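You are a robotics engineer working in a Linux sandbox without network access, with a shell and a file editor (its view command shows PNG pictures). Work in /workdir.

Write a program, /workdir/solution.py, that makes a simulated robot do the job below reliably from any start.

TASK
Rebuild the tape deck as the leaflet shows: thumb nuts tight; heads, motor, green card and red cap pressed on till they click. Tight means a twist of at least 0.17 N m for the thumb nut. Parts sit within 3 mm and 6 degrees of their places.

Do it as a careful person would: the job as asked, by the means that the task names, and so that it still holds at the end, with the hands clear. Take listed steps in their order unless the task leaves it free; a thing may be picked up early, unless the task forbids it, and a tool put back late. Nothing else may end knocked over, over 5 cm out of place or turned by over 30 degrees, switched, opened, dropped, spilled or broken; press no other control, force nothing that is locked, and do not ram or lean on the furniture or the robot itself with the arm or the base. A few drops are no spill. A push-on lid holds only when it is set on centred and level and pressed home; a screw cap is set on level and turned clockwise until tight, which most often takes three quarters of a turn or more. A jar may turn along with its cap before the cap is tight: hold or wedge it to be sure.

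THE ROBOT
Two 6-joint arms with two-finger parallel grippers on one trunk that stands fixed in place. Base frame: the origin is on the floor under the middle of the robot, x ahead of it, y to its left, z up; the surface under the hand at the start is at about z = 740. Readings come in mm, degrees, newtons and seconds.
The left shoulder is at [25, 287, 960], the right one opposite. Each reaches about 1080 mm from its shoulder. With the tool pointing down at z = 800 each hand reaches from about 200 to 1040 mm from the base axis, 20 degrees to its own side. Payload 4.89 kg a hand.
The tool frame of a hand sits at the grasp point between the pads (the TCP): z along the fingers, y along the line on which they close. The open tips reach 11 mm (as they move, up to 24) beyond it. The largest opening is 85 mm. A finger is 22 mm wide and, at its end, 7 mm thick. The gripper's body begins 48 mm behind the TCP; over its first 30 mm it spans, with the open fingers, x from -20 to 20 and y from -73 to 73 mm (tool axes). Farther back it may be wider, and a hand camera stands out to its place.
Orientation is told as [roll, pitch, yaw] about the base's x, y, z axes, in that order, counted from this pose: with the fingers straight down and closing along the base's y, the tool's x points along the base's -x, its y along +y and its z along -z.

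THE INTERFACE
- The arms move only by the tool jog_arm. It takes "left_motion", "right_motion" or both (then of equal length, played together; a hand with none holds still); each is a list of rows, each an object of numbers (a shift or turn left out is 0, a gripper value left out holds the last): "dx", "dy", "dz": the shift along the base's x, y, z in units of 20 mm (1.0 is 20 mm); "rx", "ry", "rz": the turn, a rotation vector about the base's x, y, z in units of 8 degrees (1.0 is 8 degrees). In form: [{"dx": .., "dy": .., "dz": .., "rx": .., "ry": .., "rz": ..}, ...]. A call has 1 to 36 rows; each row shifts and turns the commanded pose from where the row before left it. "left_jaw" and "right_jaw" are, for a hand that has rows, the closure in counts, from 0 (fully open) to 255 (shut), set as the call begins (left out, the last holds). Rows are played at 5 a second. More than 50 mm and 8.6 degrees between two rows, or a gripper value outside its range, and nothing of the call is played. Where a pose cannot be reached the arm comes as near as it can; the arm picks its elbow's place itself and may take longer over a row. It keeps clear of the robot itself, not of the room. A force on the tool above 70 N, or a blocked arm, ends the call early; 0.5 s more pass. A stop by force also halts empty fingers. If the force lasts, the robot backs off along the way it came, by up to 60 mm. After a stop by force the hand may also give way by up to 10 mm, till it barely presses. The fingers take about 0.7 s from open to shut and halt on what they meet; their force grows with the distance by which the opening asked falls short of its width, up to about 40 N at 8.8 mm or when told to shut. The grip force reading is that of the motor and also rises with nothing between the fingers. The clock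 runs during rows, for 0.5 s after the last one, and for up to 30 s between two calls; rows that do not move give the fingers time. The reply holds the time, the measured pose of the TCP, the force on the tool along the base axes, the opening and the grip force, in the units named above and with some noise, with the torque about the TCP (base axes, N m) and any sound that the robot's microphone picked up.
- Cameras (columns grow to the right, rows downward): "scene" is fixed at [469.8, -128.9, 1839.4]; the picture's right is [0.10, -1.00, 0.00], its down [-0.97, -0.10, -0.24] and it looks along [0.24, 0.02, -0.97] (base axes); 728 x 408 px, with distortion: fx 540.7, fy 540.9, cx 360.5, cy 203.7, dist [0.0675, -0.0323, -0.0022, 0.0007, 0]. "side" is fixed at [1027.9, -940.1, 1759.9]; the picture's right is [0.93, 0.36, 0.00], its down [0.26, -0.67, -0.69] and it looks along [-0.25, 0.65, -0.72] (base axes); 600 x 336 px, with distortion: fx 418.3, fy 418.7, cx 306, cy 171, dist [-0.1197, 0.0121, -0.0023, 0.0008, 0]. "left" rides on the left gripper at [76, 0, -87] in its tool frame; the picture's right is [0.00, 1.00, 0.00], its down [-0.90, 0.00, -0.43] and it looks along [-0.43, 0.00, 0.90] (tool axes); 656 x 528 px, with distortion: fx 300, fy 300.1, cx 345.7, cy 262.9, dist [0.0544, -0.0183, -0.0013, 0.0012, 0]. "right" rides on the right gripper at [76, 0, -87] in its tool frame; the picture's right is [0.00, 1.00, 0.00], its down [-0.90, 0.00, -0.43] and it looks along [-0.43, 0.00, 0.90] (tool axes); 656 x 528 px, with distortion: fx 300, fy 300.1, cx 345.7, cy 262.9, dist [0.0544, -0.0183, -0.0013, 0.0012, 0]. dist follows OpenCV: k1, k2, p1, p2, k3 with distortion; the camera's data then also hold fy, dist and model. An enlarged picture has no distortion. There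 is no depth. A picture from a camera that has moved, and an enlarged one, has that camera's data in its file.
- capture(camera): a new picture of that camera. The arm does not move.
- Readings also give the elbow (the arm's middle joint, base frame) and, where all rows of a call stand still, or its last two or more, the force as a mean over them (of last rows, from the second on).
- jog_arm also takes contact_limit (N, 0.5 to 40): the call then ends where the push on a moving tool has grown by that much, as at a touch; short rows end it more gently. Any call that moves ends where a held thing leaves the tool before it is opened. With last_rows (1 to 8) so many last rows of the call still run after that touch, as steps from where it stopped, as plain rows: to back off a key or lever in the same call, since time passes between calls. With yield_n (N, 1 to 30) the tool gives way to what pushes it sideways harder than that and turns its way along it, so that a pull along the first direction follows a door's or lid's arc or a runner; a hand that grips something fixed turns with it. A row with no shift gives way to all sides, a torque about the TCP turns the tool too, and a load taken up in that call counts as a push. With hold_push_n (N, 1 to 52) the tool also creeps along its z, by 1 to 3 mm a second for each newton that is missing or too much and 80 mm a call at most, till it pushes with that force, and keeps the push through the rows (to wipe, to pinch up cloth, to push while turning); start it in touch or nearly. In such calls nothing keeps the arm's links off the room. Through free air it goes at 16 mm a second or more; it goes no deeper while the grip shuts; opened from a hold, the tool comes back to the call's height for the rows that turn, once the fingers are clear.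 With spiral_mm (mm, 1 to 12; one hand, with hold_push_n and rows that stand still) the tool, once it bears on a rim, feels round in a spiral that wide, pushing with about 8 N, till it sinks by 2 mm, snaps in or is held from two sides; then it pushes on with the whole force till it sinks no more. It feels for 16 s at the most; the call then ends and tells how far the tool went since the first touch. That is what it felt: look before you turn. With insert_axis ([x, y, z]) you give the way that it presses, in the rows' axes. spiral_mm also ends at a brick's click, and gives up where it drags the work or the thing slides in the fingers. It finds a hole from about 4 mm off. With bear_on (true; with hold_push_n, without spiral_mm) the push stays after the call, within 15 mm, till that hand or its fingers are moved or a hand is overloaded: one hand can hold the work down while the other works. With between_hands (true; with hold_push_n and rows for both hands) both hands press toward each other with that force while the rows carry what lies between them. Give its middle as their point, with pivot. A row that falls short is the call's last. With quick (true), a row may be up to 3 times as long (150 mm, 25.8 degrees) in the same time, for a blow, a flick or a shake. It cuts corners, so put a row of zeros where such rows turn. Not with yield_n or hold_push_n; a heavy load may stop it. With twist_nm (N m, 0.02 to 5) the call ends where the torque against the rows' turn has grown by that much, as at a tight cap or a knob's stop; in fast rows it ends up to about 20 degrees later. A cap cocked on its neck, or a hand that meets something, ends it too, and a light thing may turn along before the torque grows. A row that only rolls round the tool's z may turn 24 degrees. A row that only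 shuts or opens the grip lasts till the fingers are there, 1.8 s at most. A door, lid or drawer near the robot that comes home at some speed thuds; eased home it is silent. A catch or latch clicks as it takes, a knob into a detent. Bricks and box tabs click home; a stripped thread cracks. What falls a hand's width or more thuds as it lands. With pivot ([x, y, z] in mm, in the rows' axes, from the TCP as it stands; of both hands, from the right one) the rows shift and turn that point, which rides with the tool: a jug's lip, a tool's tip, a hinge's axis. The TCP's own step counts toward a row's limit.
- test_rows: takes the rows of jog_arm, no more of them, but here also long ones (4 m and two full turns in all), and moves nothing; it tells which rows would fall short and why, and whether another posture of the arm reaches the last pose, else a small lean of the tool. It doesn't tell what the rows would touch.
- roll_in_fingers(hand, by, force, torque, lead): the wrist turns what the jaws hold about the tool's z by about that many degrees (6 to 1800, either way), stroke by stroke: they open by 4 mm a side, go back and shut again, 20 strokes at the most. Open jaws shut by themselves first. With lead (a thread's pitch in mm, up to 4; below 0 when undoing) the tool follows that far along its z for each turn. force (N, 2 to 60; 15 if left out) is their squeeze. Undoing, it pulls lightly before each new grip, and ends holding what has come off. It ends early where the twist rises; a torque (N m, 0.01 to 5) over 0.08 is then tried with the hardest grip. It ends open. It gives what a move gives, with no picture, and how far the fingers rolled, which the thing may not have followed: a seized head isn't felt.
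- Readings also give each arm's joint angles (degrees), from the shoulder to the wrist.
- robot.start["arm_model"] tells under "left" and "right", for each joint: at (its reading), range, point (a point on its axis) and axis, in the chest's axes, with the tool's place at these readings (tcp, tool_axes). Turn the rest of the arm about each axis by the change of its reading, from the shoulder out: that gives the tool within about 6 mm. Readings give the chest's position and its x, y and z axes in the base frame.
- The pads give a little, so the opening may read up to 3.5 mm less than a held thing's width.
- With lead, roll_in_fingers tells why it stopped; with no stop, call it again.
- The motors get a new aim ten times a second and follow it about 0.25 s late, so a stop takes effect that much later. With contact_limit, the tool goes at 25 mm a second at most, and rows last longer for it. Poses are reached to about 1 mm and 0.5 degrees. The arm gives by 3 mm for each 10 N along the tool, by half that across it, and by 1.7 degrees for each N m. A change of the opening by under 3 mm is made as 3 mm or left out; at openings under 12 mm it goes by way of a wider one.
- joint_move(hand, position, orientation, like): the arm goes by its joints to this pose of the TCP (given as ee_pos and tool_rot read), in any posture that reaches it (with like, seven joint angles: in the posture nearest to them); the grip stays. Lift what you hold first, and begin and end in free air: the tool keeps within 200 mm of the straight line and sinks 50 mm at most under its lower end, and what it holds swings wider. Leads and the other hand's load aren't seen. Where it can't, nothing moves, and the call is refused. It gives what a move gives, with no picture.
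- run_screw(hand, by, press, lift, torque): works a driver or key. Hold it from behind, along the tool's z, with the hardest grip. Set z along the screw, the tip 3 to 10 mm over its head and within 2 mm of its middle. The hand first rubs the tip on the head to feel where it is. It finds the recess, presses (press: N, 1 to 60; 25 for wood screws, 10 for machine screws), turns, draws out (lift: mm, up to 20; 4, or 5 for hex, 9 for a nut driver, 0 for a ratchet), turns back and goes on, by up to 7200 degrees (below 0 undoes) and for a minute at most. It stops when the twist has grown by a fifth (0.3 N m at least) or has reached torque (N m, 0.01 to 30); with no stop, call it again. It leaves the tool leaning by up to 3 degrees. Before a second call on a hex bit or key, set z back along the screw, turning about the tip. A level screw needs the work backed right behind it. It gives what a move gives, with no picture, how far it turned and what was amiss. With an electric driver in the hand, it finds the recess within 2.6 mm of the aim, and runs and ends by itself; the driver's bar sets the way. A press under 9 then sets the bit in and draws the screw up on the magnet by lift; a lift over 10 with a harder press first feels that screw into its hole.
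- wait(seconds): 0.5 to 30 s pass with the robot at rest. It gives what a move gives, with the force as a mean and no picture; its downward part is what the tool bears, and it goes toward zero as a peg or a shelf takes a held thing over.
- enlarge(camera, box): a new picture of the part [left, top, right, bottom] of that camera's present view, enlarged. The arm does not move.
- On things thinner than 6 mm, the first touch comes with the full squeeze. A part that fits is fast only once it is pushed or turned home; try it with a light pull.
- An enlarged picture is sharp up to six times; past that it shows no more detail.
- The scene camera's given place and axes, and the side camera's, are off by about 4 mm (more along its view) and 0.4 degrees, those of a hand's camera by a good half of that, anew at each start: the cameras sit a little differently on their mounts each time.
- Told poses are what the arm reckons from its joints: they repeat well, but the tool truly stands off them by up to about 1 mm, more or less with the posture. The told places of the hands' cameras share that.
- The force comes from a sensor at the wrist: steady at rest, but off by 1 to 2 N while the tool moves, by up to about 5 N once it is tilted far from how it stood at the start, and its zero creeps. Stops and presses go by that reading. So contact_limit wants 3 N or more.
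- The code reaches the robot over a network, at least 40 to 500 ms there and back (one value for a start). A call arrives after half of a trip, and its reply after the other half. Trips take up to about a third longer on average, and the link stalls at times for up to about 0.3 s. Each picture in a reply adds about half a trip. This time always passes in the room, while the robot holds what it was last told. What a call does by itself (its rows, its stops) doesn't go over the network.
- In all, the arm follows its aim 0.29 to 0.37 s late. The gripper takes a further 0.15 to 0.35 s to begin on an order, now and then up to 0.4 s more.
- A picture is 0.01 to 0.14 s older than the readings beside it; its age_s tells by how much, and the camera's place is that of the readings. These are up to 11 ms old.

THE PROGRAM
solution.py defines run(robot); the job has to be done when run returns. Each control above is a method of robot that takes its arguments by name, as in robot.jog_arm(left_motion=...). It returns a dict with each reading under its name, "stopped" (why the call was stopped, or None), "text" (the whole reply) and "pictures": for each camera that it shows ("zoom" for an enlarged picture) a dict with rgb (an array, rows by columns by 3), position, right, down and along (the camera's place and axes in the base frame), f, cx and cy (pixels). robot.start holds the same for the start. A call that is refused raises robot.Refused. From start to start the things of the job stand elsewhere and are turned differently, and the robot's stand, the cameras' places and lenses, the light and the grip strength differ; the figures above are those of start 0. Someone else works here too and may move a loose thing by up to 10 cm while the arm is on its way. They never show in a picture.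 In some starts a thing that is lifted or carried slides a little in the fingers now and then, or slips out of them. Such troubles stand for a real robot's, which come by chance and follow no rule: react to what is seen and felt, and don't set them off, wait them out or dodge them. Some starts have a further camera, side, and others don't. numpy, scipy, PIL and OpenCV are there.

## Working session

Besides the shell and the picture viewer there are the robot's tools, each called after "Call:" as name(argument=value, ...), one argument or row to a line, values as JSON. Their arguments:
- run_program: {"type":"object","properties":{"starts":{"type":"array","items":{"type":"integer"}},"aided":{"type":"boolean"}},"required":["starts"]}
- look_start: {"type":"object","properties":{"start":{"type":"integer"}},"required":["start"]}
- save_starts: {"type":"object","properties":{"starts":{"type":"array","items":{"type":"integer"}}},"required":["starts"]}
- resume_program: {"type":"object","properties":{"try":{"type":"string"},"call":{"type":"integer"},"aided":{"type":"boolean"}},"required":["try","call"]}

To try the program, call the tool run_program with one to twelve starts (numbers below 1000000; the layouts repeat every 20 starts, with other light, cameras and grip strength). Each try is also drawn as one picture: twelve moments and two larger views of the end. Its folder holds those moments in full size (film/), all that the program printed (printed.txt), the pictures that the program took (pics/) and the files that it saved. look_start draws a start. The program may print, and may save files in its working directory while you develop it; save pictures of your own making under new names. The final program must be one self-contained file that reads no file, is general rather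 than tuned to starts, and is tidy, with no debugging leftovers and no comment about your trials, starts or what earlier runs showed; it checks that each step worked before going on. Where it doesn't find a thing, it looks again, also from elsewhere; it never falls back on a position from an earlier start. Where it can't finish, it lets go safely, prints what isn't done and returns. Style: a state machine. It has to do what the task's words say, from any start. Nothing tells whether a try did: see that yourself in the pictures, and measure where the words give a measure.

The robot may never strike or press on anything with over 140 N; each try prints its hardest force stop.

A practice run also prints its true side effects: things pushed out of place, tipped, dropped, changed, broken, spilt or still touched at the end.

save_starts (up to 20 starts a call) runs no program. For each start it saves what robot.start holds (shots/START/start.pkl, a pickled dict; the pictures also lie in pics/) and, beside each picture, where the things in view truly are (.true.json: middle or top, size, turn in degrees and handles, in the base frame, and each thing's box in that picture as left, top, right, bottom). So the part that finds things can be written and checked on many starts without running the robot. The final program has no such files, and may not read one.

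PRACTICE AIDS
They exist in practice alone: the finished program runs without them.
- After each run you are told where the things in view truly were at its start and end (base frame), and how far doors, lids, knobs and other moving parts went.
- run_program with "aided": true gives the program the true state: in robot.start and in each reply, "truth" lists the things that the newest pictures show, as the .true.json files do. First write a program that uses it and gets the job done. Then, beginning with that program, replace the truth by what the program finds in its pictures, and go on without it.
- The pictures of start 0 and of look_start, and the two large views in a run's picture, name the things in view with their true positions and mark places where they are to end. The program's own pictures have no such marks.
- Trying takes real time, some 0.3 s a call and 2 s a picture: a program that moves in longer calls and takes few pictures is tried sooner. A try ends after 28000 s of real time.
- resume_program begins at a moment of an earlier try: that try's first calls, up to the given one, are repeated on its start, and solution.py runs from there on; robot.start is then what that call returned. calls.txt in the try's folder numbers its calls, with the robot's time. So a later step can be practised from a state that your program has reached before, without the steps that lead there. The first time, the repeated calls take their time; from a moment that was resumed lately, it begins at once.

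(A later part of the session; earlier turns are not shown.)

```bash
cd /workdir && cat src/70_job.py devrun.py dbg.py build.sh solution.py
```

```text
# ---------------------------------------------------------------- the job

SURVEY = ((500, 330, 0), (780, 330, 0), (790, 420, 20), (690, 40, 0), (500, 40, 0))
SURVEY_HEIGHT = 1080
SURVEY_BOXES = ((0, 0, 370, 298), (286, 0, 656, 298))
ON_TABLE = (3, 3, 1e-4, 1e-4, 1e-4, 5)


def around(point, reach):
    return point + reach * np.array([[1, 1, 0], [1, -1, 0], [-1, 1, 0], [-1, -1, 0]])


class Job:
    """The state machine. Each state is a method that returns the next one."""

    def __init__(self, robot):
        self.link = Link(robot)
        self.arms = [Arm(self.link, name) for name in HANDS]
        self.scene = None
        self.todo = list(STEPS)
        self.plan = None
        self.held = None        # the held part's pose in the tool's frame
        self.attempts = 0

    def run(self):
        state = self.survey
        while state:
            trace("state", self, state)
            state = state()

    @property
    def step(self):
        return self.todo[0]

    @property
    def arm(self):
        return self.plan.arm

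    # ------------------------------------------------------------ getting about

    def space(self):
        return Space(self.scene.fixtures() + placements(self.scene.loose) if self.scene else [])

    def travel(self, arm, goal, opening=None):
        """Takes the tool to the goal by a free way, with the other arm out of the way."""
        space = self.space()
        for other in self.arms:
            if other is not arm and distance(other.pose[:3, 3], other.parking[:3, 3]) > 20:
                self.follow(other, space.route(other, other.parking, other.opening))
        load = np.zeros((0, 3)) if self.held is None else apply(self.held, self.step.kind.shape.outline)
        way = space.route(arm, goal, max(arm.opening, opening or 0), load)
        self.follow(arm, way, **(arm.jaws(opening) if opening else {}))

    def follow(self, arm, way, **options):
        stopped = arm.play(way, **options)
        if stopped:
            raise Trouble(f"the {arm.name} arm was stopped: {stopped}")

    # ------------------------------------------------------------ states

    def survey(self):
        views = {}
        for arm in self.arms:
            views[arm] = []
            for x, y, lean in SURVEY:
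                self.travel(arm, tool_pose((x, y * arm.side, SURVEY_HEIGHT), 0, lean), OPEN)
                views[arm] += [arm.enlarge(box) for box in SURVEY_BOXES]
        every = [view for arm in self.arms for view in views[arm]]
        self.scene = Scene(every)
        for arm in reversed(self.arms):
            self.calibrate(arm)
            for view in views[arm]:
                view.mount_on(arm.mount)
        self.scene.notice(every)
        trace("scene", self, every)
        return self.find

    def calibrate(self, arm):
        middle, space, views = self.scene.deck[:3, 3], self.space(), []
        for twist, height in ((0, 150), (90, 260), (150, 150), (-90, 260), (-150, 150)):
            pose = tool_pose(middle + height * UP, heading(middle - arm.base) + 10 * arm.side + twist)
            nearer = (arm.base - middle) * (1, 1, 0) / distance(arm.base, middle)
            for back in range(0, 160, 20):
                room = space.room(arm, shift(*back * nearer) @ pose, OPEN)
                if room and room[2] > 20 and room[0].stretch < 800:
                    self.travel(arm, shift(*back * nearer) @ pose)
                    views.append(arm.look_at(apply(self.scene.deck, DECK.outline)))
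                    break
        arm.mount, self.scene.deck = calibrate(views, arm.mount, self.scene.deck)
        trace("calibrated", self, arm, views)

    def find(self):
        """Goes over a part of the kind that is wanted next and looks at it from close by."""
        if not self.todo:
            return None
        kind, place = self.step.kind, apply(self.scene.deck, self.step.place)
        thing = min((thing for thing in self.scene.loose if thing.kind is kind),
                    key=lambda thing: distance(thing.middle, place))
        plan = Planner(self.scene, self.arms, thing, self.step).plan()
        self.travel(plan.arm, raised(plan.pick, HOVER), OPEN)
        view = plan.arm.look_at(around(thing.middle, kind.shape.radius + 70))
        self.scene.notice([view])
        trace("scene", self, [view])
        thing = min((other for other in self.scene.loose if other.kind is kind),
                    key=lambda other: distance(other.middle, thing.middle))
        view = plan.arm.look_at(around(thing.middle, kind.shape.radius + 3))
        thing.pose = fit([view], kind.shape, thing.pose, ON_TABLE)
        trace("fit", self, view, [(kind.shape, thing.pose)])
        self.plan = Planner(self.scene, self.arms, thing, self.step).plan()
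        return self.pick

    def pick(self):
        plan, arm = self.plan, self.arm
        trace("plan", self)
        self.travel(arm, raised(plan.pick, HOVER), plan.opening)
        arm.move(raised(plan.pick, 30))
        arm.settle(raised(plan.pick, 30), 0.5)
        arm.move(plan.pick, 5, contact_limit=6)
        arm.settle(plan.pick, 0.3)
        arm.jog([{}], **arm.jaws(0))
        trace("read", self, "gripped")
        self.held = inverse(arm.pose) @ plan.thing.pose
        self.scene.loose.remove(plan.thing)
        arm.move(raised(plan.pick, HOVER), 20)
        trace("read", self, "lifted")
        self.measure_held(arm.look_at(around(apply(arm.pose @ self.held, plan.thing.kind.shape.middle), plan.thing.kind.shape.radius + 3)))
        return self.aim if plan.mounts else self.set_aside

    def measure_held(self, view):
        shape, tool = self.step.kind.shape, view.tool
        before = self.held
        self.held = inverse(tool) @ fit([view], shape, tool @ self.held, (2, 1, 0.2, 0.2, 1, 0.5), tool)
        trace("held", self, view, before)

    def set_aside(self):
        plan, arm = self.plan, self.arm
        self.travel(arm, raised(plan.put, HOVER))
        arm.move(raised(plan.put, 12), 20)
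        arm.play(arm.line(arm.pose, raised(plan.put, -3), 3), contact_limit=4)
        trace("read", self, "put")
        self.scene.loose.append(Thing(self.step.kind, self.step.kind.resting(
            placed(plan.put @ inverse(plan.pick) @ plan.thing.pose, 0), apply(arm.pose @ self.held, self.step.kind.shape.middle), 0)))
        arm.set_fingers(plan.width + 10)
        self.held = None
        arm.move(raised(plan.put, HOVER), 20)
        return self.find

    def seated(self):
        """The tool's pose that puts the held part at its place."""
        step, tool = self.step, self.plan.put
        part = tool @ self.held
        tool = spin(-lean_of(part[:3, 2])) @ tool
        if not step.kind.round:
            tool = turn("z", wrap(2 * (heading(self.scene.deck[:3, 0]) - heading((tool @ self.held)[:3, 0]))) / 2) @ tool
        return shift(*(apply(self.scene.deck, step.place) - (tool @ self.held)[:3, 3])) @ tool

    def aim(self):
        arm, step, scene = self.arm, self.step, self.scene
        self.travel(arm, raised(self.seated(), step.hover))
        part = step.kind.shape, arm.pose @ self.held
        view = arm.look_at(np.vstack([around(apply(scene.deck, step.place), 45), apply(part[1], part[0].outline)]))
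        self.measure_held(view)
        before = scene.deck
        scene.deck = fit([view], DECK, scene.deck, (3, 3, 0.2, 1e-4, 1e-4, 1), others=[part, *scene.fixtures()[1:-1]])
        trace("deck", self, view, before)
        return self.lower

    def lower(self):
        arm, step = self.arm, self.step
        seat = self.seated()
        entry = raised(seat, step.pin_top - step.place[2] + 4)
        arm.move(entry, 20)
        arm.settle(entry)
        trace("seat", self, seat, "entry")
        arm.play(arm.line(arm.pose, raised(seat, -3), 3), contact_limit=5)
        trace("seat", self, seat, "lowered")
        return {"press": self.press, "screw": self.screw}.get(step.fastening, self.release)

    def press(self):
        seat = self.seated()
        for force in (10, 20, 30):
            self.arm.jog([{}] * 8, hold_push_n=force)
            trace("seat", self, seat, "pushed")
        return self.release

    def screw(self):
        seat = self.seated()
        for _ in range(3):
            reply = self.link.call("roll_in_fingers", hand=self.arm.name, by=1800, torque=0.2, lead=1.0)
            trace("seat", self, seat, "rolled")
            if reply["stopped"]:
                break
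        return self.release

    def release(self):
        arm, step = self.arm, self.step
        arm.set_fingers(self.plan.width + 7)
        self.held = None
        arm.move(raised(arm.pose, step.hover), 20)
        self.scene.mounted[step] = shift(*step.place) @ turn("z", 0)
        pose = self.scene.deck @ self.scene.mounted[step]
        view = arm.look_at(around(apply(pose, step.kind.shape.middle), step.kind.shape.radius + 15))
        trace("fit", self, view, [(step.kind.shape, pose), (DECK, self.scene.deck)])
        self.todo.pop(0)
        return self.find


def run(robot):
    Job(robot).run()
"""dev hooks: tracing, checkpoints"""
import sys,os,pickle,time,traceback
sys.path.insert(0,'/workdir')
import numpy as np,cv2
import sol,dbg
from sol import *
np.set_printoptions(precision=2,suppress=True,linewidth=200)
N=[0];calls=[0]
def save(name,im):
    N[0]+=1;os.makedirs('dbg',exist_ok=True);cv2.imwrite('dbg/%03d_%s.jpg'%(N[0],name.replace(' ','_')),im,[1,88]);return N[0]
def keep(view,**k):
    os.makedirs('views',exist_ok=True)
    pickle.dump(dict(pic=dict(rgb=view.rgb.astype(np.uint8),f=view.focal,cx=view.centre[0],cy=view.centre[1]),tool=view.tool,mount=inverse(view.tool)@view.camera,opening=view.opening,**k),open('views/%03d.pkl'%N[0],'wb'))
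def diff(a,b): return np.r_[b[:3,3]-a[:3,3],rotation_between(a,b)]
def P(*a): print(*a,file=LOG,flush=True)
def T(p): return '(%.0f,%.0f,%.0f y%.0f l%.0f)'%(*p[:3,3],heading(-p[:3,0]),np.degrees(np.arcsin(np.clip(p[2,0],-1,1))))
def read(job):
    a=job.arm;r=job.link.readings
    extra=[l for l in r['text'].split('\n') if not l.startswith(('left_','right_','time_s','chest'))]
    return 'open %.1f grip %.0f F %s M %s stop=%s %s'%(a.opening,a.reading('grip_force'),a.reading('wrist_force'),a.reading('moment'),r['stopped'],extra)
def state_of(job):
    sc=job.scene
    if sc is None: return None
    kn=lambda t:(t.kind.name,t.pose,t.kind.shape.radius)
    return dict(table=np.packbits(sc.table),deck=sc.deck,leaflet=sc.leaflet,mounted={STEPS.index(s):p for s,p in sc.mounted.items()},loose=[kn(t) for t in sc.loose],mounts=[a.mount for a in job.arms],todo=[STEPS.index(s) for s in job.todo],lens=job.arms[0].lens)
def restore(job,S):
    sc=Scene.__new__(Scene);job.scene=sc;K={k.name:k for k in KINDS}
    sc.table=np.unpackbits(S['table']).reshape(GRID_SIZE)>0;sc.deck=S['deck'];sc.leaflet=S['leaflet'];sc.mounted={STEPS[i]:p for i,p in S['mounted'].items()}
    sc.loose=[Thing(K.get(n) or Kind('unknown',roller(max(4,r-10),25)),p) for n,p,r in S['loose']];job.todo=[STEPS[i] for i in S['todo']]
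    for a,m in zip(job.arms,S['mounts']): a.mount=m
def trace(what,job,*a):
    if what=='state':
        nm=a[0].__name__
        P('== %s [%s] call %d t=%.0f real=%.0f'%(nm,job.step.kind.name if job.todo else '',calls[0],job.link.readings['time_s'],time.time()-T0))
        if nm=='find' and job.held is None: os.makedirs('ck',exist_ok=True);pickle.dump(state_of(job),open('ck/%d.pkl'%calls[0],'wb'))
    elif what=='scene':
        vs=a[0]
        if len(vs)==1:
            n=save('scene',dbg.overlay(vs[0],placements(job.scene.loose)));keep(vs[0],state=state_of(job),what='scene')
            P('  #%d'%n,[(t.kind.name[:9]+('' if t.upright else '_'),round(getattr(t,'score',-1),2)) for t in job.scene.loose if vs[0].inside(vs[0].project(t.middle)[0])])
        else: P('  ',[(t.kind.name[:9]+('' if t.upright else '_'),t.middle[:2].round().tolist(),round(getattr(t,'score',-1),2)) for t in job.scene.loose])
    elif what=='calibrated':
        arm,vs=a;nom=np.eye(4);q=np.radians(25.47);nom[:3,:3]=np.array([[0,1,0],[-np.cos(q),0,-np.sin(q)],[-np.sin(q),0,np.cos(q)]]).T;nom[:3,3]=[76,0,-87]
        P('  mount',arm.name,diff(nom,arm.mount),'deck',job.scene.deck[:3,3],round(heading(job.scene.deck[:,0]),2),'support',np.array([support([v],DECK,job.scene.deck) for v in vs]))
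        for v in vs: P('     resid',diff(job.scene.deck,fit([v],DECK,job.scene.deck,(3,3,3,1e-4,1e-4,1))));save('cal',dbg.overlay(v,[(DECK,job.scene.deck)]));keep(v,deck=job.scene.deck,what='cal',arm=arm.name)
    elif what=='fit':
        v,items=a[:2];n=save('fit '+job.step.kind.name,dbg.overlay(v,items));keep(v,what='fit',kind=job.step.kind.name,poses=[p for s,p in items],state=state_of(job))
        P('  #%d fit'%n,items[0][1][:3,3],'support',[round(support([v],s,p),2) for s,p in items],*a[2:])
    elif what=='plan':
        p=job.plan;P('  plan',p.arm.name,'%.1f w%.0f'%(p.cost,p.width),T(p.pick),T(p.put),'mounts' if p.mounts else 'aside')
    elif what=='read': P('  ',a[0],read(job))
    elif what=='held':
        v,before=a[:2];sh=job.step.kind.shape;n=save('held '+job.step.kind.name,dbg.overlay(v,[(sh,v.tool@job.held)]));keep(v,what='held',kind=job.step.kind.name,before=before,held=job.held,state=state_of(job))
        P('  #%d held'%n,job.held[:3,3],'change',diff(before,job.held),'support %.2f'%support([v],sh,v.tool@job.held),*a[2:])
    elif what=='deck':
        v,before=a[:2];oth=[(job.step.kind.shape,v.tool@job.held),*job.scene.fixtures()[1:-1]] if job.held is not None else job.scene.fixtures()[1:-1]
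        n=save('deck',dbg.overlay(v,[(DECK,job.scene.deck)],oth));pl=shift(*job.step.place)
        P('  #%d deck change'%n,diff(before@pl,job.scene.deck@pl),'support %.2f'%support([v],DECK,job.scene.deck,oth))
    elif what=='seat': P('  ',a[1],'off',diff(a[0],job.arm.pose),read(job))
    else: P('  ',what,*a)
sol.trace=trace
_call=Link.call
def call(self,control,**k):
    calls[0]+=1;r=_call(self,control,**k)
    snd=[l for l in r['text'].split('\n') if 'sound' in l.lower() or 'microphone' in l.lower()]
    if snd: P('   SOUND',calls[0],snd)
    return r
Link.call=call
_vi=View.__init__
def vi(self,picture,tool,mount,opening): _vi(self,picture,tool,mount,opening);self.opening=opening
View.__init__=vi
def main(robot,resume=None,body=None):
    global LOG,T0
    LOG=open('log.txt','w');T0=time.time()
    try:
        if resume:
            S=pickle.load(open('/workdir/runs/%s/ck/%d.pkl'%resume,'rb'));calls[0]=resume[1]
            robot.start.setdefault('pictures',{})
            for h in HANDS: robot.start['pictures'][h]=S['lens']
            job=Job(robot);restore(job,S);job.survey=job.find
        else: job=Job(robot)
        body(job) if body else job.run()
    except Exception:
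        P(traceback.format_exc());print(traceback.format_exc()[-600:])
import numpy as np,cv2
import sol
def overlay(view,items,others=(),text='',scale=1):
    im=np.ascontiguousarray(view.rgb[...,::-1].astype(np.uint8))
    if scale!=1: im=cv2.resize(im,None,fx=scale,fy=scale,interpolation=cv2.INTER_CUBIC)
    for k,(shape,pose) in enumerate(items):
        _,px,_,_=view.edges(shape,pose,others)
        for p in px: cv2.circle(im,tuple((((p+.5)*scale-.5)*16).astype(int)),10,[(0,0,255),(255,255,0),(255,0,255)][k%3],-1,cv2.LINE_AA,4)
    cv2.putText(im,text,(4,18),0,.6,(0,255,255),1,cv2.LINE_AA)
    return im
cat src/*.py > sol.py
import sys; sys.path.insert(0,'/workdir')
import devrun
def run(robot): devrun.main(robot)
```

```bash
cd /workdir && ls runs runs/010_start28 && ls runs/010_start28/dbg | head -200 | tr '\n' ' ' && cat mont.py
```

```text
runs:
002_start1
003_start1
004_start19
005_start19
006_start19
007_start19
008_start19
009_start20
009_start21
009_start22
009_start23
009_start24
009_start25
009_start26
009_start27
009_start28
009_start29
010_start28

runs/010_start28:
calls.txt
ck
dbg
film
film.png
log.txt
pics
printed.txt
solution.py
views
001_cal.jpg 002_cal.jpg 003_cal.jpg 004_cal.jpg 005_cal.jpg 006_cal.jpg 007_cal.jpg 008_cal.jpg 009_cal.jpg 010_cal.jpg 011_scene.jpg 012_fit_dull_drum_half.jpg 013_held_dull_drum_half.jpg 014_held_dull_drum_half.jpg 015_deck.jpg 016_fit_dull_drum_half.jpg 017_scene.jpg 018_fit_shiny_drum_half.jpg 019_held_shiny_drum_half.jpg 020_held_shiny_drum_half.jpg 021_deck.jpg 022_fit_shiny_drum_half.jpg 023_scene.jpg 024_fit_thumb_nut.jpg 025_held_thumb_nut.jpg 026_held_thumb_nut.jpg 027_deck.jpg 028_fit_thumb_nut.jpg 029_scene.jpg 030_fit_pinch_roller.jpg 031_held_pinch_roller.jpg 032_held_pinch_roller.jpg 033_deck.jpg 034_fit_pinch_roller.jpg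 035_scene.jpg 036_fit_guide_roller.jpg 037_held_guide_roller.jpg 038_held_guide_roller.jpg 039_deck.jpg 040_fit_guide_roller.jpg 041_scene.jpg 042_fit_guide_roller.jpg 043_held_guide_roller.jpg 044_held_guide_roller.jpg 045_deck.jpg 046_fit_guide_roller.jpg 047_scene.jpg 048_fit_audio_head.jpg 049_held_audio_head.jpg 050_scene.jpg 051_fit_audio_head.jpg 052_held_audio_head.jpg 053_held_audio_head.jpg 054_deck.jpg 055_fit_audio_head.jpg 056_scene.jpg 057_fit_erase_head.jpg 058_held_erase_head.jpg 059_scene.jpg 060_fit_erase_head.jpg 061_held_erase_head.jpg 062_held_erase_head.jpg 063_deck.jpg 064_fit_erase_head.jpg 065_scene.jpg 066_fit_red_cap.jpg 067_held_red_cap.jpg 068_held_red_cap.jpg 069_deck.jpg 070_fit_red_cap.jpg 071_scene.jpg 072_fit_green_card.jpg 073_held_green_card.jpg 074_scene.jpg 075_fit_green_card.jpg 076_held_green_card.jpg 077_held_green_card.jpg 078_deck.jpg 079_fit_green_card.jpg 080_scene.jpg 081_fit_motor.jpg 082_held_motor.jpg 083_scene.jpg 084_fit_motor.jpg 085_held_motor.jpg 086_held_motor.jpg 087_deck.jpg 088_fit_motor.jpg 089_scene.jpg 090_fit_black_reel_table.jpg 091_held_black_reel_table.jpg 092_held_black_reel_table.jpg 093_deck.jpg 094_fit_black_reel_table.jpg 095_scene.jpg 096_fit_idler_gear.jpg 097_held_idler_gear.jpg 098_held_idler_gear.jpg 099_deck.jpg 100_fit_idler_gear.jpg 101_scene.jpg 102_fit_white_reel_table.jpg 103_held_white_reel_table.jpg 104_held_white_reel_table.jpg 105_deck.jpg 106_fit_white_reel_table.jpg 107_scene.jpg 108_fit_small_gear.jpg 109_held_small_gear.jpg 110_held_small_gear.jpg 111_deck.jpg 112_fit_small_gear.jpg 113_scene.jpg 114_fit_large_cam_gear.jpg 115_held_large_cam_gear.jpg 116_held_large_cam_gear.jpg 117_deck.jpg 118_fit_large_cam_gear.jpg 119_scene.jpg 120_fit_bridge_bar.jpg 121_held_bridge_bar.jpg 122_held_bridge_bar.jpg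 123_deck.jpg 124_fit_bridge_bar.jpg import sys,cv2,numpy as np,glob
def mont(fs,out,cols=3,w=None,label=True):
    ims=[cv2.imread(f) if isinstance(f,str) else f for f in fs]
    if w: ims=[cv2.resize(i,(w,int(i.shape[0]*w/i.shape[1])),interpolation=cv2.INTER_AREA if w<i.shape[1] else cv2.INTER_CUBIC) for i in ims]
    H=max(i.shape[0] for i in ims);W=max(i.shape[1] for i in ims)
    rows=(len(ims)+cols-1)//cols
    M=np.zeros((rows*H,cols*W,3),np.uint8)
    for k,i in enumerate(ims):
        y,x=k//cols*H,k%cols*W
        M[y:y+i.shape[0],x:x+i.shape[1]]=i
        if label and isinstance(fs[k],str): cv2.putText(M,fs[k].split('/')[-1][:-4][-22:],(x+3,y+13),0,.45,(0,255,255),1)
    cv2.imwrite(out,M)
if __name__=='__main__':
    mont(sys.argv[4:],sys.argv[1],int(sys.argv[2]),int(sys.argv[3]) or None)
```

```bash
cd /workdir/runs/010_start28 && sed -e 's/\["[a-z]* joints allow[^]]*\]"\]//' -e 's/stopped in row \([0-9]*\) .*/TOUCH\1/' log.txt | cut -c1-210 | head -150
```

```text
== survey [dull drum half] call 0 t=0 real=0
  mount right [-2.89  2.63  4.94  0.22 -0.07 -0.04] deck [687.72  76.02 764.  ] -87.21 support [0.82 0.8  0.81 0.66 0.82]
     resid [ 0.03 -0.17 -0.27 -0.   -0.   -0.03]
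     resid [ 0.02  0.16  0.02 -0.   -0.   -0.02]
     resid [-0.02 -0.06  0.08  0.    0.    0.04]
     resid [ 0.12  0.23 -0.13 -0.    0.   -0.02]
     resid [-0.06 -0.16 -0.01 -0.    0.    0.06]
  mount left [ 1.1  -0.32 -2.17 -0.33 -0.16 -0.11] deck [688.03  76.41 764.  ] -87.12 support [0.83 0.77 0.79 0.8  0.83]
     resid [ 0.01  0.02  0.12  0.   -0.    0.01]
     resid [-0.01 -0.06 -0.07 -0.   -0.   -0.01]
     resid [ 0.01 -0.05  0.02  0.    0.    0.  ]
     resid [ 0.01 -0.03 -0.1   0.    0.   -0.  ]
     resid [-0.1   0.12 -0.2   0.    0.    0.03]
   [('shiny dru', [884.0, -265.0], 0.94), ('guide rol', [835.0, 6.0], 0.89), ('dull drum', [835.0, 463.0], 0.96), ('motor_', [785.0, -374.0], 0.56), ('idler gea', [771.0, -121.0], 0.86), ('unknown', [715.0, 503
== find [dull drum half] call 53 t=105 real=70
  #11 [('unknown', 0.11), ('dull drum', 0.95), ('erase hea_', 0.91)]
  #12 fit [835.08 462.52 740.  ] support [0.78]
== pick [dull drum half] call 57 t=118 real=78
  plan left 0.5 w23 (835,463,778 y150 l0) (722,108,808 y-12 l0) mounts
   gripped open 23.6 grip 37 F [-0.3, -0.3, 0.1] M [0.08, -0.09, -0.01] stop=None 
   lifted open 23.6 grip 37 F [-1.1, -0.1, -1.6] M [0.04, -0.17, -0.01] stop=None 
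  #13 held [-0.54  0.04 38.52] change [-0.05  0.14  0.02 -0.    0.05  0.  ] support 0.93
== aim [dull drum half] call 73 t=143 real=91
  #14 held [-0.59  0.01 38.52] change [-0.05 -0.03  0.   -0.01 -0.29 -0.  ] support 0.92
  #15 deck change [ 0.22 -0.25  0.09  0.   -0.   -0.14] support 0.91
== lower [dull drum half] call 75 t=149 real=97
   entry off [-0.03  0.06 50.79 -0.12 -0.12 -0.18] open 23.6 grip 37 F [-0.7, 0.0, -1.4] M [0.01, -0.11, 0.0] stop=None 
   lowered off [ 0.17 -0.14 45.99 -0.14 -0.21 -0.18] open 23.6 grip 37 F [-0.8, -0.1, -1.2] M [0.03, -0.12, 0.01] stop=TOUCH4
== release [dull drum half] call 82 t=159 real=105
  #16 fit [722.7  107.92 769.19] support [0.87, 0.72]
== find [shiny drum half] call 85 t=163 real=108
  #17 [('shiny dru', 0.93)]
  #18 fit [ 883.95 -264.2   740.  ] support [0.92]
== pick [shiny drum half] call 89 t=174 real=115
  plan right 0.0 w38 (884,-264,777 y-0 l0) (723,108,820 y33 l-0) mounts
   gripped open 38.0 grip 36 F [0.5, -0.3, 0.5] M [0.06, 0.07, 0.02] stop=None 
   lifted open 38.0 grip 36 F [0.6, -0.3, -0.9] M [0.05, 0.08, 0.0] stop=None 
  #19 held [-0.07  0.44 37.27] change [-0.02  0.74  0.07 -0.01  0.76  0.  ] support 0.88
== aim [shiny drum half] call 95 t=186 real=123
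  #20 held [-0.03  0.69 37.32] change [ 0.04  0.25  0.04  0.01  0.23 -0.  ] support 0.84
  #21 deck change [-0.56  0.37  0.07 -0.   -0.    0.1 ] support 0.93
== lower [shiny drum half] call 97 t=190 real=128
   entry off [ 0.15 -0.44 37.03  0.31 -0.29  0.27] open 38.0 grip 36 F [0.6, -0.4, -0.4] M [0.06, 0.09, 0.02] stop=None 
   lowered off [ 0.05  0.06  0.63 -0.24  0.19 -0.24] open 38.0 grip 36 F [0.4, -0.8, 0.9] M [0.12, 0.05, 0.02] stop=TOUCH15
== release [shiny drum half] call 104 t=203 real=142
  #22 fit [722.15 108.28 783.26] support [0.8, 0.74]
== find [thumb nut] call 107 t=207 real=145
  #23 [('pinch rol', 0.93), ('guide rol', 0.91), ('thumb nut', 0.93)]
  #24 fit [ 535.07 -104.2   740.  ] support [0.95]
== pick [thumb nut] call 110 t=210 real=148
  plan right 0.0 w25 (535,-104,766 y30 l-0) (722,108,832 y33 l-0) mounts
   gripped open 23.9 grip 36 F [0.4, -0.5, 0.6] M [0.08, 0.08, 0.0] stop=None 
   lifted open 23.9 grip 36 F [0.8, -0.3, -0.5] M [0.05, 0.12, -0.01] stop=None 
  #25 held [-0.59  0.69 26.2 ] change [-0.32  0.14 -0.    0.   -0.02  0.  ] support 0.94
== aim [thumb nut] call 126 t=235 real=162
  #26 held [-1.03  0.67 26.2 ] change [-0.44 -0.02  0.    0.    0.12 -0.  ] support 0.88
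  #27 deck change [ 0.07  0.12  0.07 -0.   -0.   -0.  ] support 0.96
== lower [thumb nut] call 128 t=239 real=166
   entry off [ 0.92 -0.36 14.27  0.19 -0.12 -0.13] open 23.9 grip 36 F [0.6, -0.1, 0.1] M [0.02, 0.09, 0.0] stop=None 
   lowered off [-0.18  0.54  6.17  0.19 -0.12 -0.13] open 23.9 grip 37 F [0.6, -0.4, 0.9] M [0.07, 0.08, -0.01] stop=TOUCH5
== screw [thumb nut] call 135 t=250 real=176
   rolled off [   0.42    0.54    3.17    0.06    0.67 -150.03] open 35.7 grip 0 F [0.7, -0.5, 0.4] M [0.06, 0.09, 0.0] stop=None ['fingers rolled: 1050.0', 'strokes: 7']
   rolled off [   0.22    1.14    0.17   -0.12    0.47 -149.93] open 35.7 grip 0 F [0.7, -0.3, 0.3] M [0.06, 0.09, 0.0] stop=None ['fingers rolled: 900.0', 'strokes: 6']
   rolled off [  0.52   1.24  -0.53   0.43   0.52 -17.03] open 35.7 grip 0 F [0.7, -0.2, 0.3] M [0.04, 0.11, -0.01] stop=the twist at the wrist rose to the torque asked for ['fingers rolled: 201.0', 'strokes: 4
== release [thumb nut] call 138 t=411 real=352
  #28 fit [722.22 108.4  806.33] support [0.71, 0.41]
== find [pinch roller] call 141 t=415 real=354
  #29 [('thumb nut', 0.8), ('pinch rol', 0.94), ('guide rol', 1.0)]
  #30 fit [ 588.74 -142.62  740.  ] support [0.97]
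== pick [pinch roller] call 144 t=418 real=358
  plan right 0.1 w17 (589,-143,769 y15 l-0) (711,12,797 y3 l0) mounts
   gripped open 16.7 grip 37 F [0.5, -0.3, 0.9] M [0.06, 0.1, 0.01] stop=None 
   lifted open 16.7 grip 37 F [0.4, -1.0, 0.4] M [0.15, 0.06, -0.01] stop=None 
  #31 held [-0.49  0.77 29.23] change [-0.16  1.85  0.03  0.01 -0.45  0.  ] support 0.95
== aim [pinch roller] call 155 t=437 real=367
  #32 held [-0.57  0.74 29.25] change [-0.08 -0.03  0.02  0.01 -0.35  0.  ] support 0.93
  #33 deck change [-0.16  0.92  0.02 -0.   -0.    0.13] support 0.84
== lower [pinch roller] call 157 t=440 real=369
   entry off [ 0.75  0.45 32.53 -0.14  0.39  0.17] open 16.7 grip 37 F [0.3, -0.2, 1.0] M [0.03, 0.04, -0.02] stop=None 
   lowered off [-0.05  0.35  0.53 -0.11 -0.11  0.17] open 16.7 grip 37 F [0.6, -0.7, 0.8] M [0.07, 0.05, -0.01] stop=TOUCH13
== release [pinch roller] call 164 t=452 real=380
  #34 fit [710.82  12.65 767.73] support [0.93, 0.69]
== find [guide roller] call 167 t=456 real=383
  #35 [('guide rol', 0.92)]
  #36 fit [835.65   7.26 740.  ] support [0.98]
== pick [guide roller] call 170 t=459 real=386
  plan right 1.1 w13 (836,7,769 y15 l-0) (701,162,799 y78 l-0) mounts
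   gripped open 12.9 grip 37 F [0.5, -0.1, 1.4] M [0.02, 0.07, -0.01] stop=None 
   lifted open 12.9 grip 37 F [0.3, -0.4, 0.1] M [0.07, 0.05, -0.01] stop=None 
  #37 held [ 0.2   0.91 29.22] change [ 0.33  1.04  0.02 -0.   -0.4  -0.  ] support 0.94
== aim [guide roller] call 179 t=474 real=394
  #38 held [-0.06  0.82 29.22] change [-0.26 -0.09  0.   -0.   -0.23 -0.  ] support 0.94
  #39 deck change [-0.22 -0.7   0.05  0.   -0.    0.05] support 0.95
== lower [guide roller] call 181 t=478 real=398
   entry off [ 0.14  0.07 26.27 -0.34  0.18  0.04] open 12.9 grip 37 F [0.2, -0.3, 0.7] M [0.04, 0.04, 0.0] stop=None 
   lowered off [ 0.14 -0.03 -0.43  0.27  0.15 -0.46] open 12.9 grip 37 F [-0.9, -1.2, 4.7] M [0.04, 0.04, 0.0] stop=None 
== release [guide roller] call 188 t=490 real=407
  #40 fit [700.85 161.65 769.31] support [0.96, 0.81]
== find [guide roller] call 191 t=494 real=411
  #41 [('guide rol', 0.95)]
  #42 fit [ 555.9  -167.18  740.  ] support [0.99]
== pick [guide roller] call 194 t=498 real=414
  plan right 0.3 w13 (556,-167,769 y75 l-0) (707,54,799 y48 l-0) mounts
   gripped open 12.9 grip 37 F [0.6, -0.7, 0.4] M [0.11, 0.09, -0.01] stop=None 
   lifted open 12.9 grip 37 F [0.6, -0.2, 0.2] M [0.05, 0.09, -0.04] stop=None 
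  #43 held [ 1.    0.93 28.93] change [ 0.58  1.48  0.02  0.   -0.36  0.  ] support 0.94
== aim [guide roller] call 206 t=518 real=424
  #44 held [ 1.03  0.96 28.94] change [ 0.03  0.03  0.01  0.   -0.32  0.  ] support 0.90
  #45 deck change [-0.24 -0.05  0.01 -0.   -0.   -0.06] support 0.88
== lower [guide roller] call 208 t=521 real=427
   entry off [ 0.26 -0.06 26.28 -0.17  0.14  0.09] open 12.9 grip 37 F [0.3, -0.3, 0.6] M [0.05, 0.04, 0.0] stop=None 
   lowered off [ 0.06  0.64 -0.22 -0.07 -0.35  0.09] open 12.9 grip 37 F [0.6, -0.9, 0.9] M [0.12, 0.09, 0.0] stop=TOUCH11
== release [guide roller] call 215 t=534 real=437
  #46 fit [706.29  53.76 769.29] support [0.77, 0.62]
== find [audio head] call 218 t=537 real=441
  #47 [('bridge ba', 0.91), ('thumb nut', 0.57), ('small gea', 0.94), ('unknown', 0.28), ('erase hea_', 0.87), ('pinch rol_', 0.49), ('pinch rol_', 0.61), ('red cap', 0.99), ('large cam', 0.86), ('audio hea_', 
  #48 fit [498.76 149.24 747.85] support [0.91]
== pick [audio head] call 221 t=546 real=458
  plan right 6.1 w22 (482,130,766 y50 l-45) (543,-75,766 y-0 l45) aside
   gripped open 22.0 grip 37 F [-1.5, 1.5, -0.7] M [-0.02, -0.22, -0.19] stop=None 
   lifted open 22.0 grip 36 F [-1.2, 1.7, -1.7] M [-0.05, -0.21, -0.2] stop=None 
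  #49 held [-5.38  0.45 30.46] change [-0.49  1.23  0.02  0.01  0.15  0.03] support 0.99
== set_aside [audio head] call 230 t=567 real=467
   put open 22.0 grip 37 F [2.3, 0.5, -2.4] M [-0.04, 0.49, -0.02] stop=TOUCH6
== find [audio head] call 235 t=581 real=477
  #50 [('unknown', 0.0), ('audio hea', 0.83)]
  #51 fit [525.22 -74.03 740.  ] support [0.93]
== pick [audio head] call 238 t=583 real=480
  plan right 2.2 w22 (525,-74,773 y0 l-0) (743,46,798 y3 l0) mounts
   gripped open 22.0 grip 37 F [0.5, -0.2, 0.9] M [0.05, 0.07, 0.0] stop=None 
   lifted open 22.0 grip 37 F [0.6, -0.4, 0.3] M [0.06, 0.08, -0.03] stop=None 
  #52 held [-0.33  1.08 32.93] change [-0.16  0.88  0.03  0.02 -0.05 -0.04] support 0.72
== aim [audio head] call 254 t=609 real=491
  #53 held [-0.18  1.11 32.94] change [ 0.15  0.03  0.01  0.01  0.06 -0.03] support 0.79
  #54 deck change [ 0.54  0.67  0.04 -0.   -0.   -0.05] support 0.97
== lower [audio head] call 256 t=612 real=494
   entry off [ 0.2   0.51 10.84 -0.02 -0.1  -0.23] open 22.0 grip 37 F [0.5, -0.4, 0.4] M [0.07, 0.09, -0.01] stop=None 
   lowered off [ 0.6   0.81  7.24 -0.02 -0.1  -0.23] open 22.0 grip 36 F [0.4, -0.6, 1.1] M [0.0, 0.14, 0.0] stop=TOUCH4
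== press [audio head] call 263 t=623 real=511
   pushed off [ 0.4   0.81  6.84  0.17 -0.09 -0.13] open 22.0 grip 37 F [-1.6, 0.3, 9.8] M [0.06, 0.19, 0.0] stop=None 
   pushed off [ 0.3   0.81  6.74  0.18 -0.19 -0.13] open 22.0 grip 37 F [-4.7, -1.1, 20.9] M [-0.02, 0.32, 0.03] stop=None 
   pushed off [ 0.3   0.81  6.74  0.18 -0.19 -0.13] open 22.0 grip 37 F [-7.0, -2.7, 30.3] M [-0.09, 0.41, 0.05] stop=None 
== release [audio head] call 266 t=631 real=525
  #55 fit [743.29  46.3  765.42] support [0.37, 0.72]
== find [erase head] call 269 t=635 real=530
  #56 [('unknown', 0.28), ('thumb nut', 0.79), ('small gea', 0.71), ('erase hea_', 0.97), ('unknown', 0.24)]
  #57 fit [702.43 359.29 746.85] support [0.97]
== pick [erase head] call 273 t=649 real=542
  plan left 5.4 w16 (685,341,766 y46 l-45) (644,350,766 y-0 l45) aside
   gripped open 16.0 grip 37 F [0.2, 1.8, -1.1] M [-0.11, -0.09, -0.12] stop=None 
```

```bash
cd /workdir/runs/010_start28/dbg && python3 ../../../mont.py /workdir/tmp/m1.png 4 480 012*.jpg 013*.jpg 015*.jpg 016*.jpg 026*.jpg 027*.jpg 028*.jpg 033*.jpg 053*.jpg 054*.jpg 055*.jpg 064*.jpg
```

```text
(no output)
```

View /workdir/tmp/m1.png

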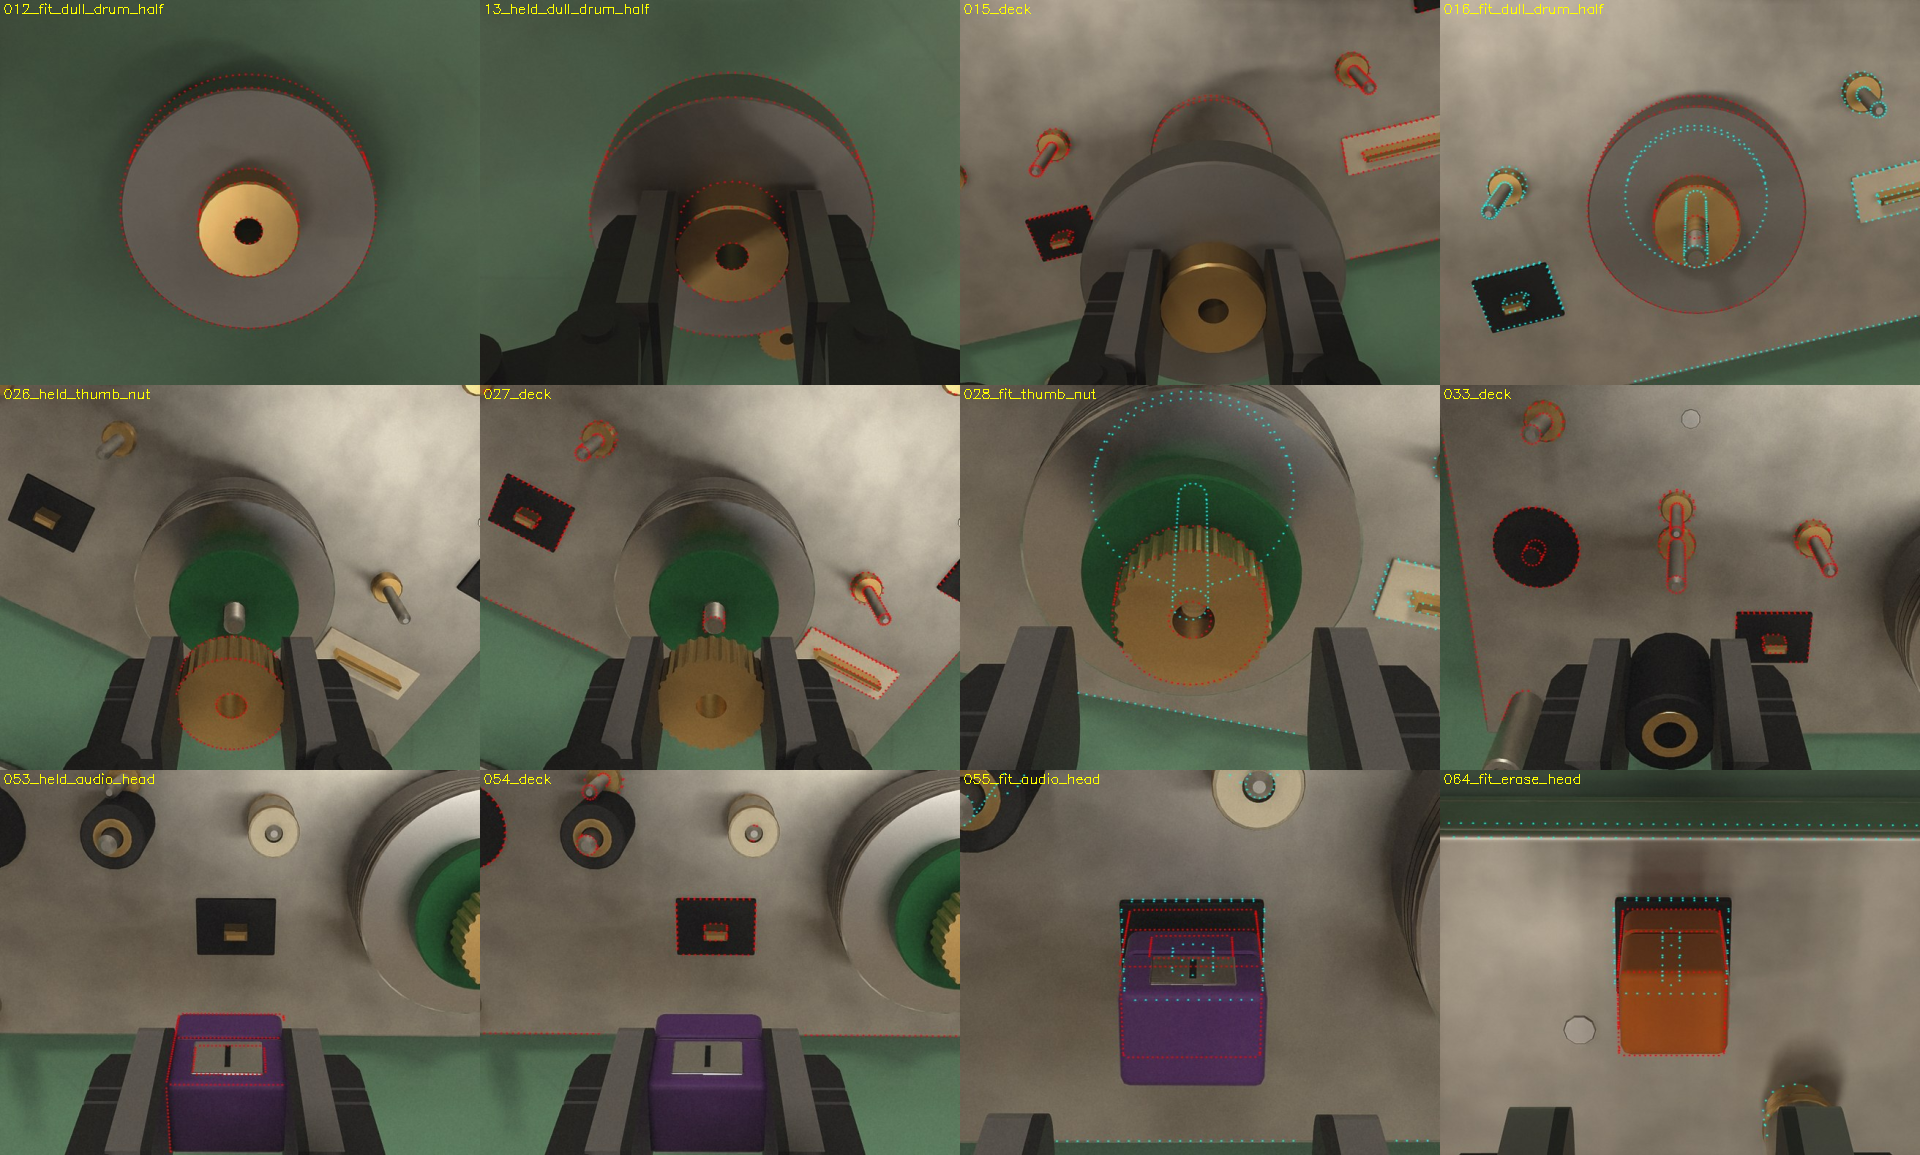

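```bash
cd /workdir/runs/010_start28/dbg && python3 ../../../mont.py /workdir/tmp/m1.png 4 480 090*.jpg 092*.jpg 094*.jpg 096*.jpg 098*.jpg 102*.jpg 104*.jpg 108*.jpg 110*.jpg 114*.jpg 116*.jpg 118*.jpg 077*.jpg 079*.jpg 122*.jpg 124*.jpg
```

```text
(no output)
```

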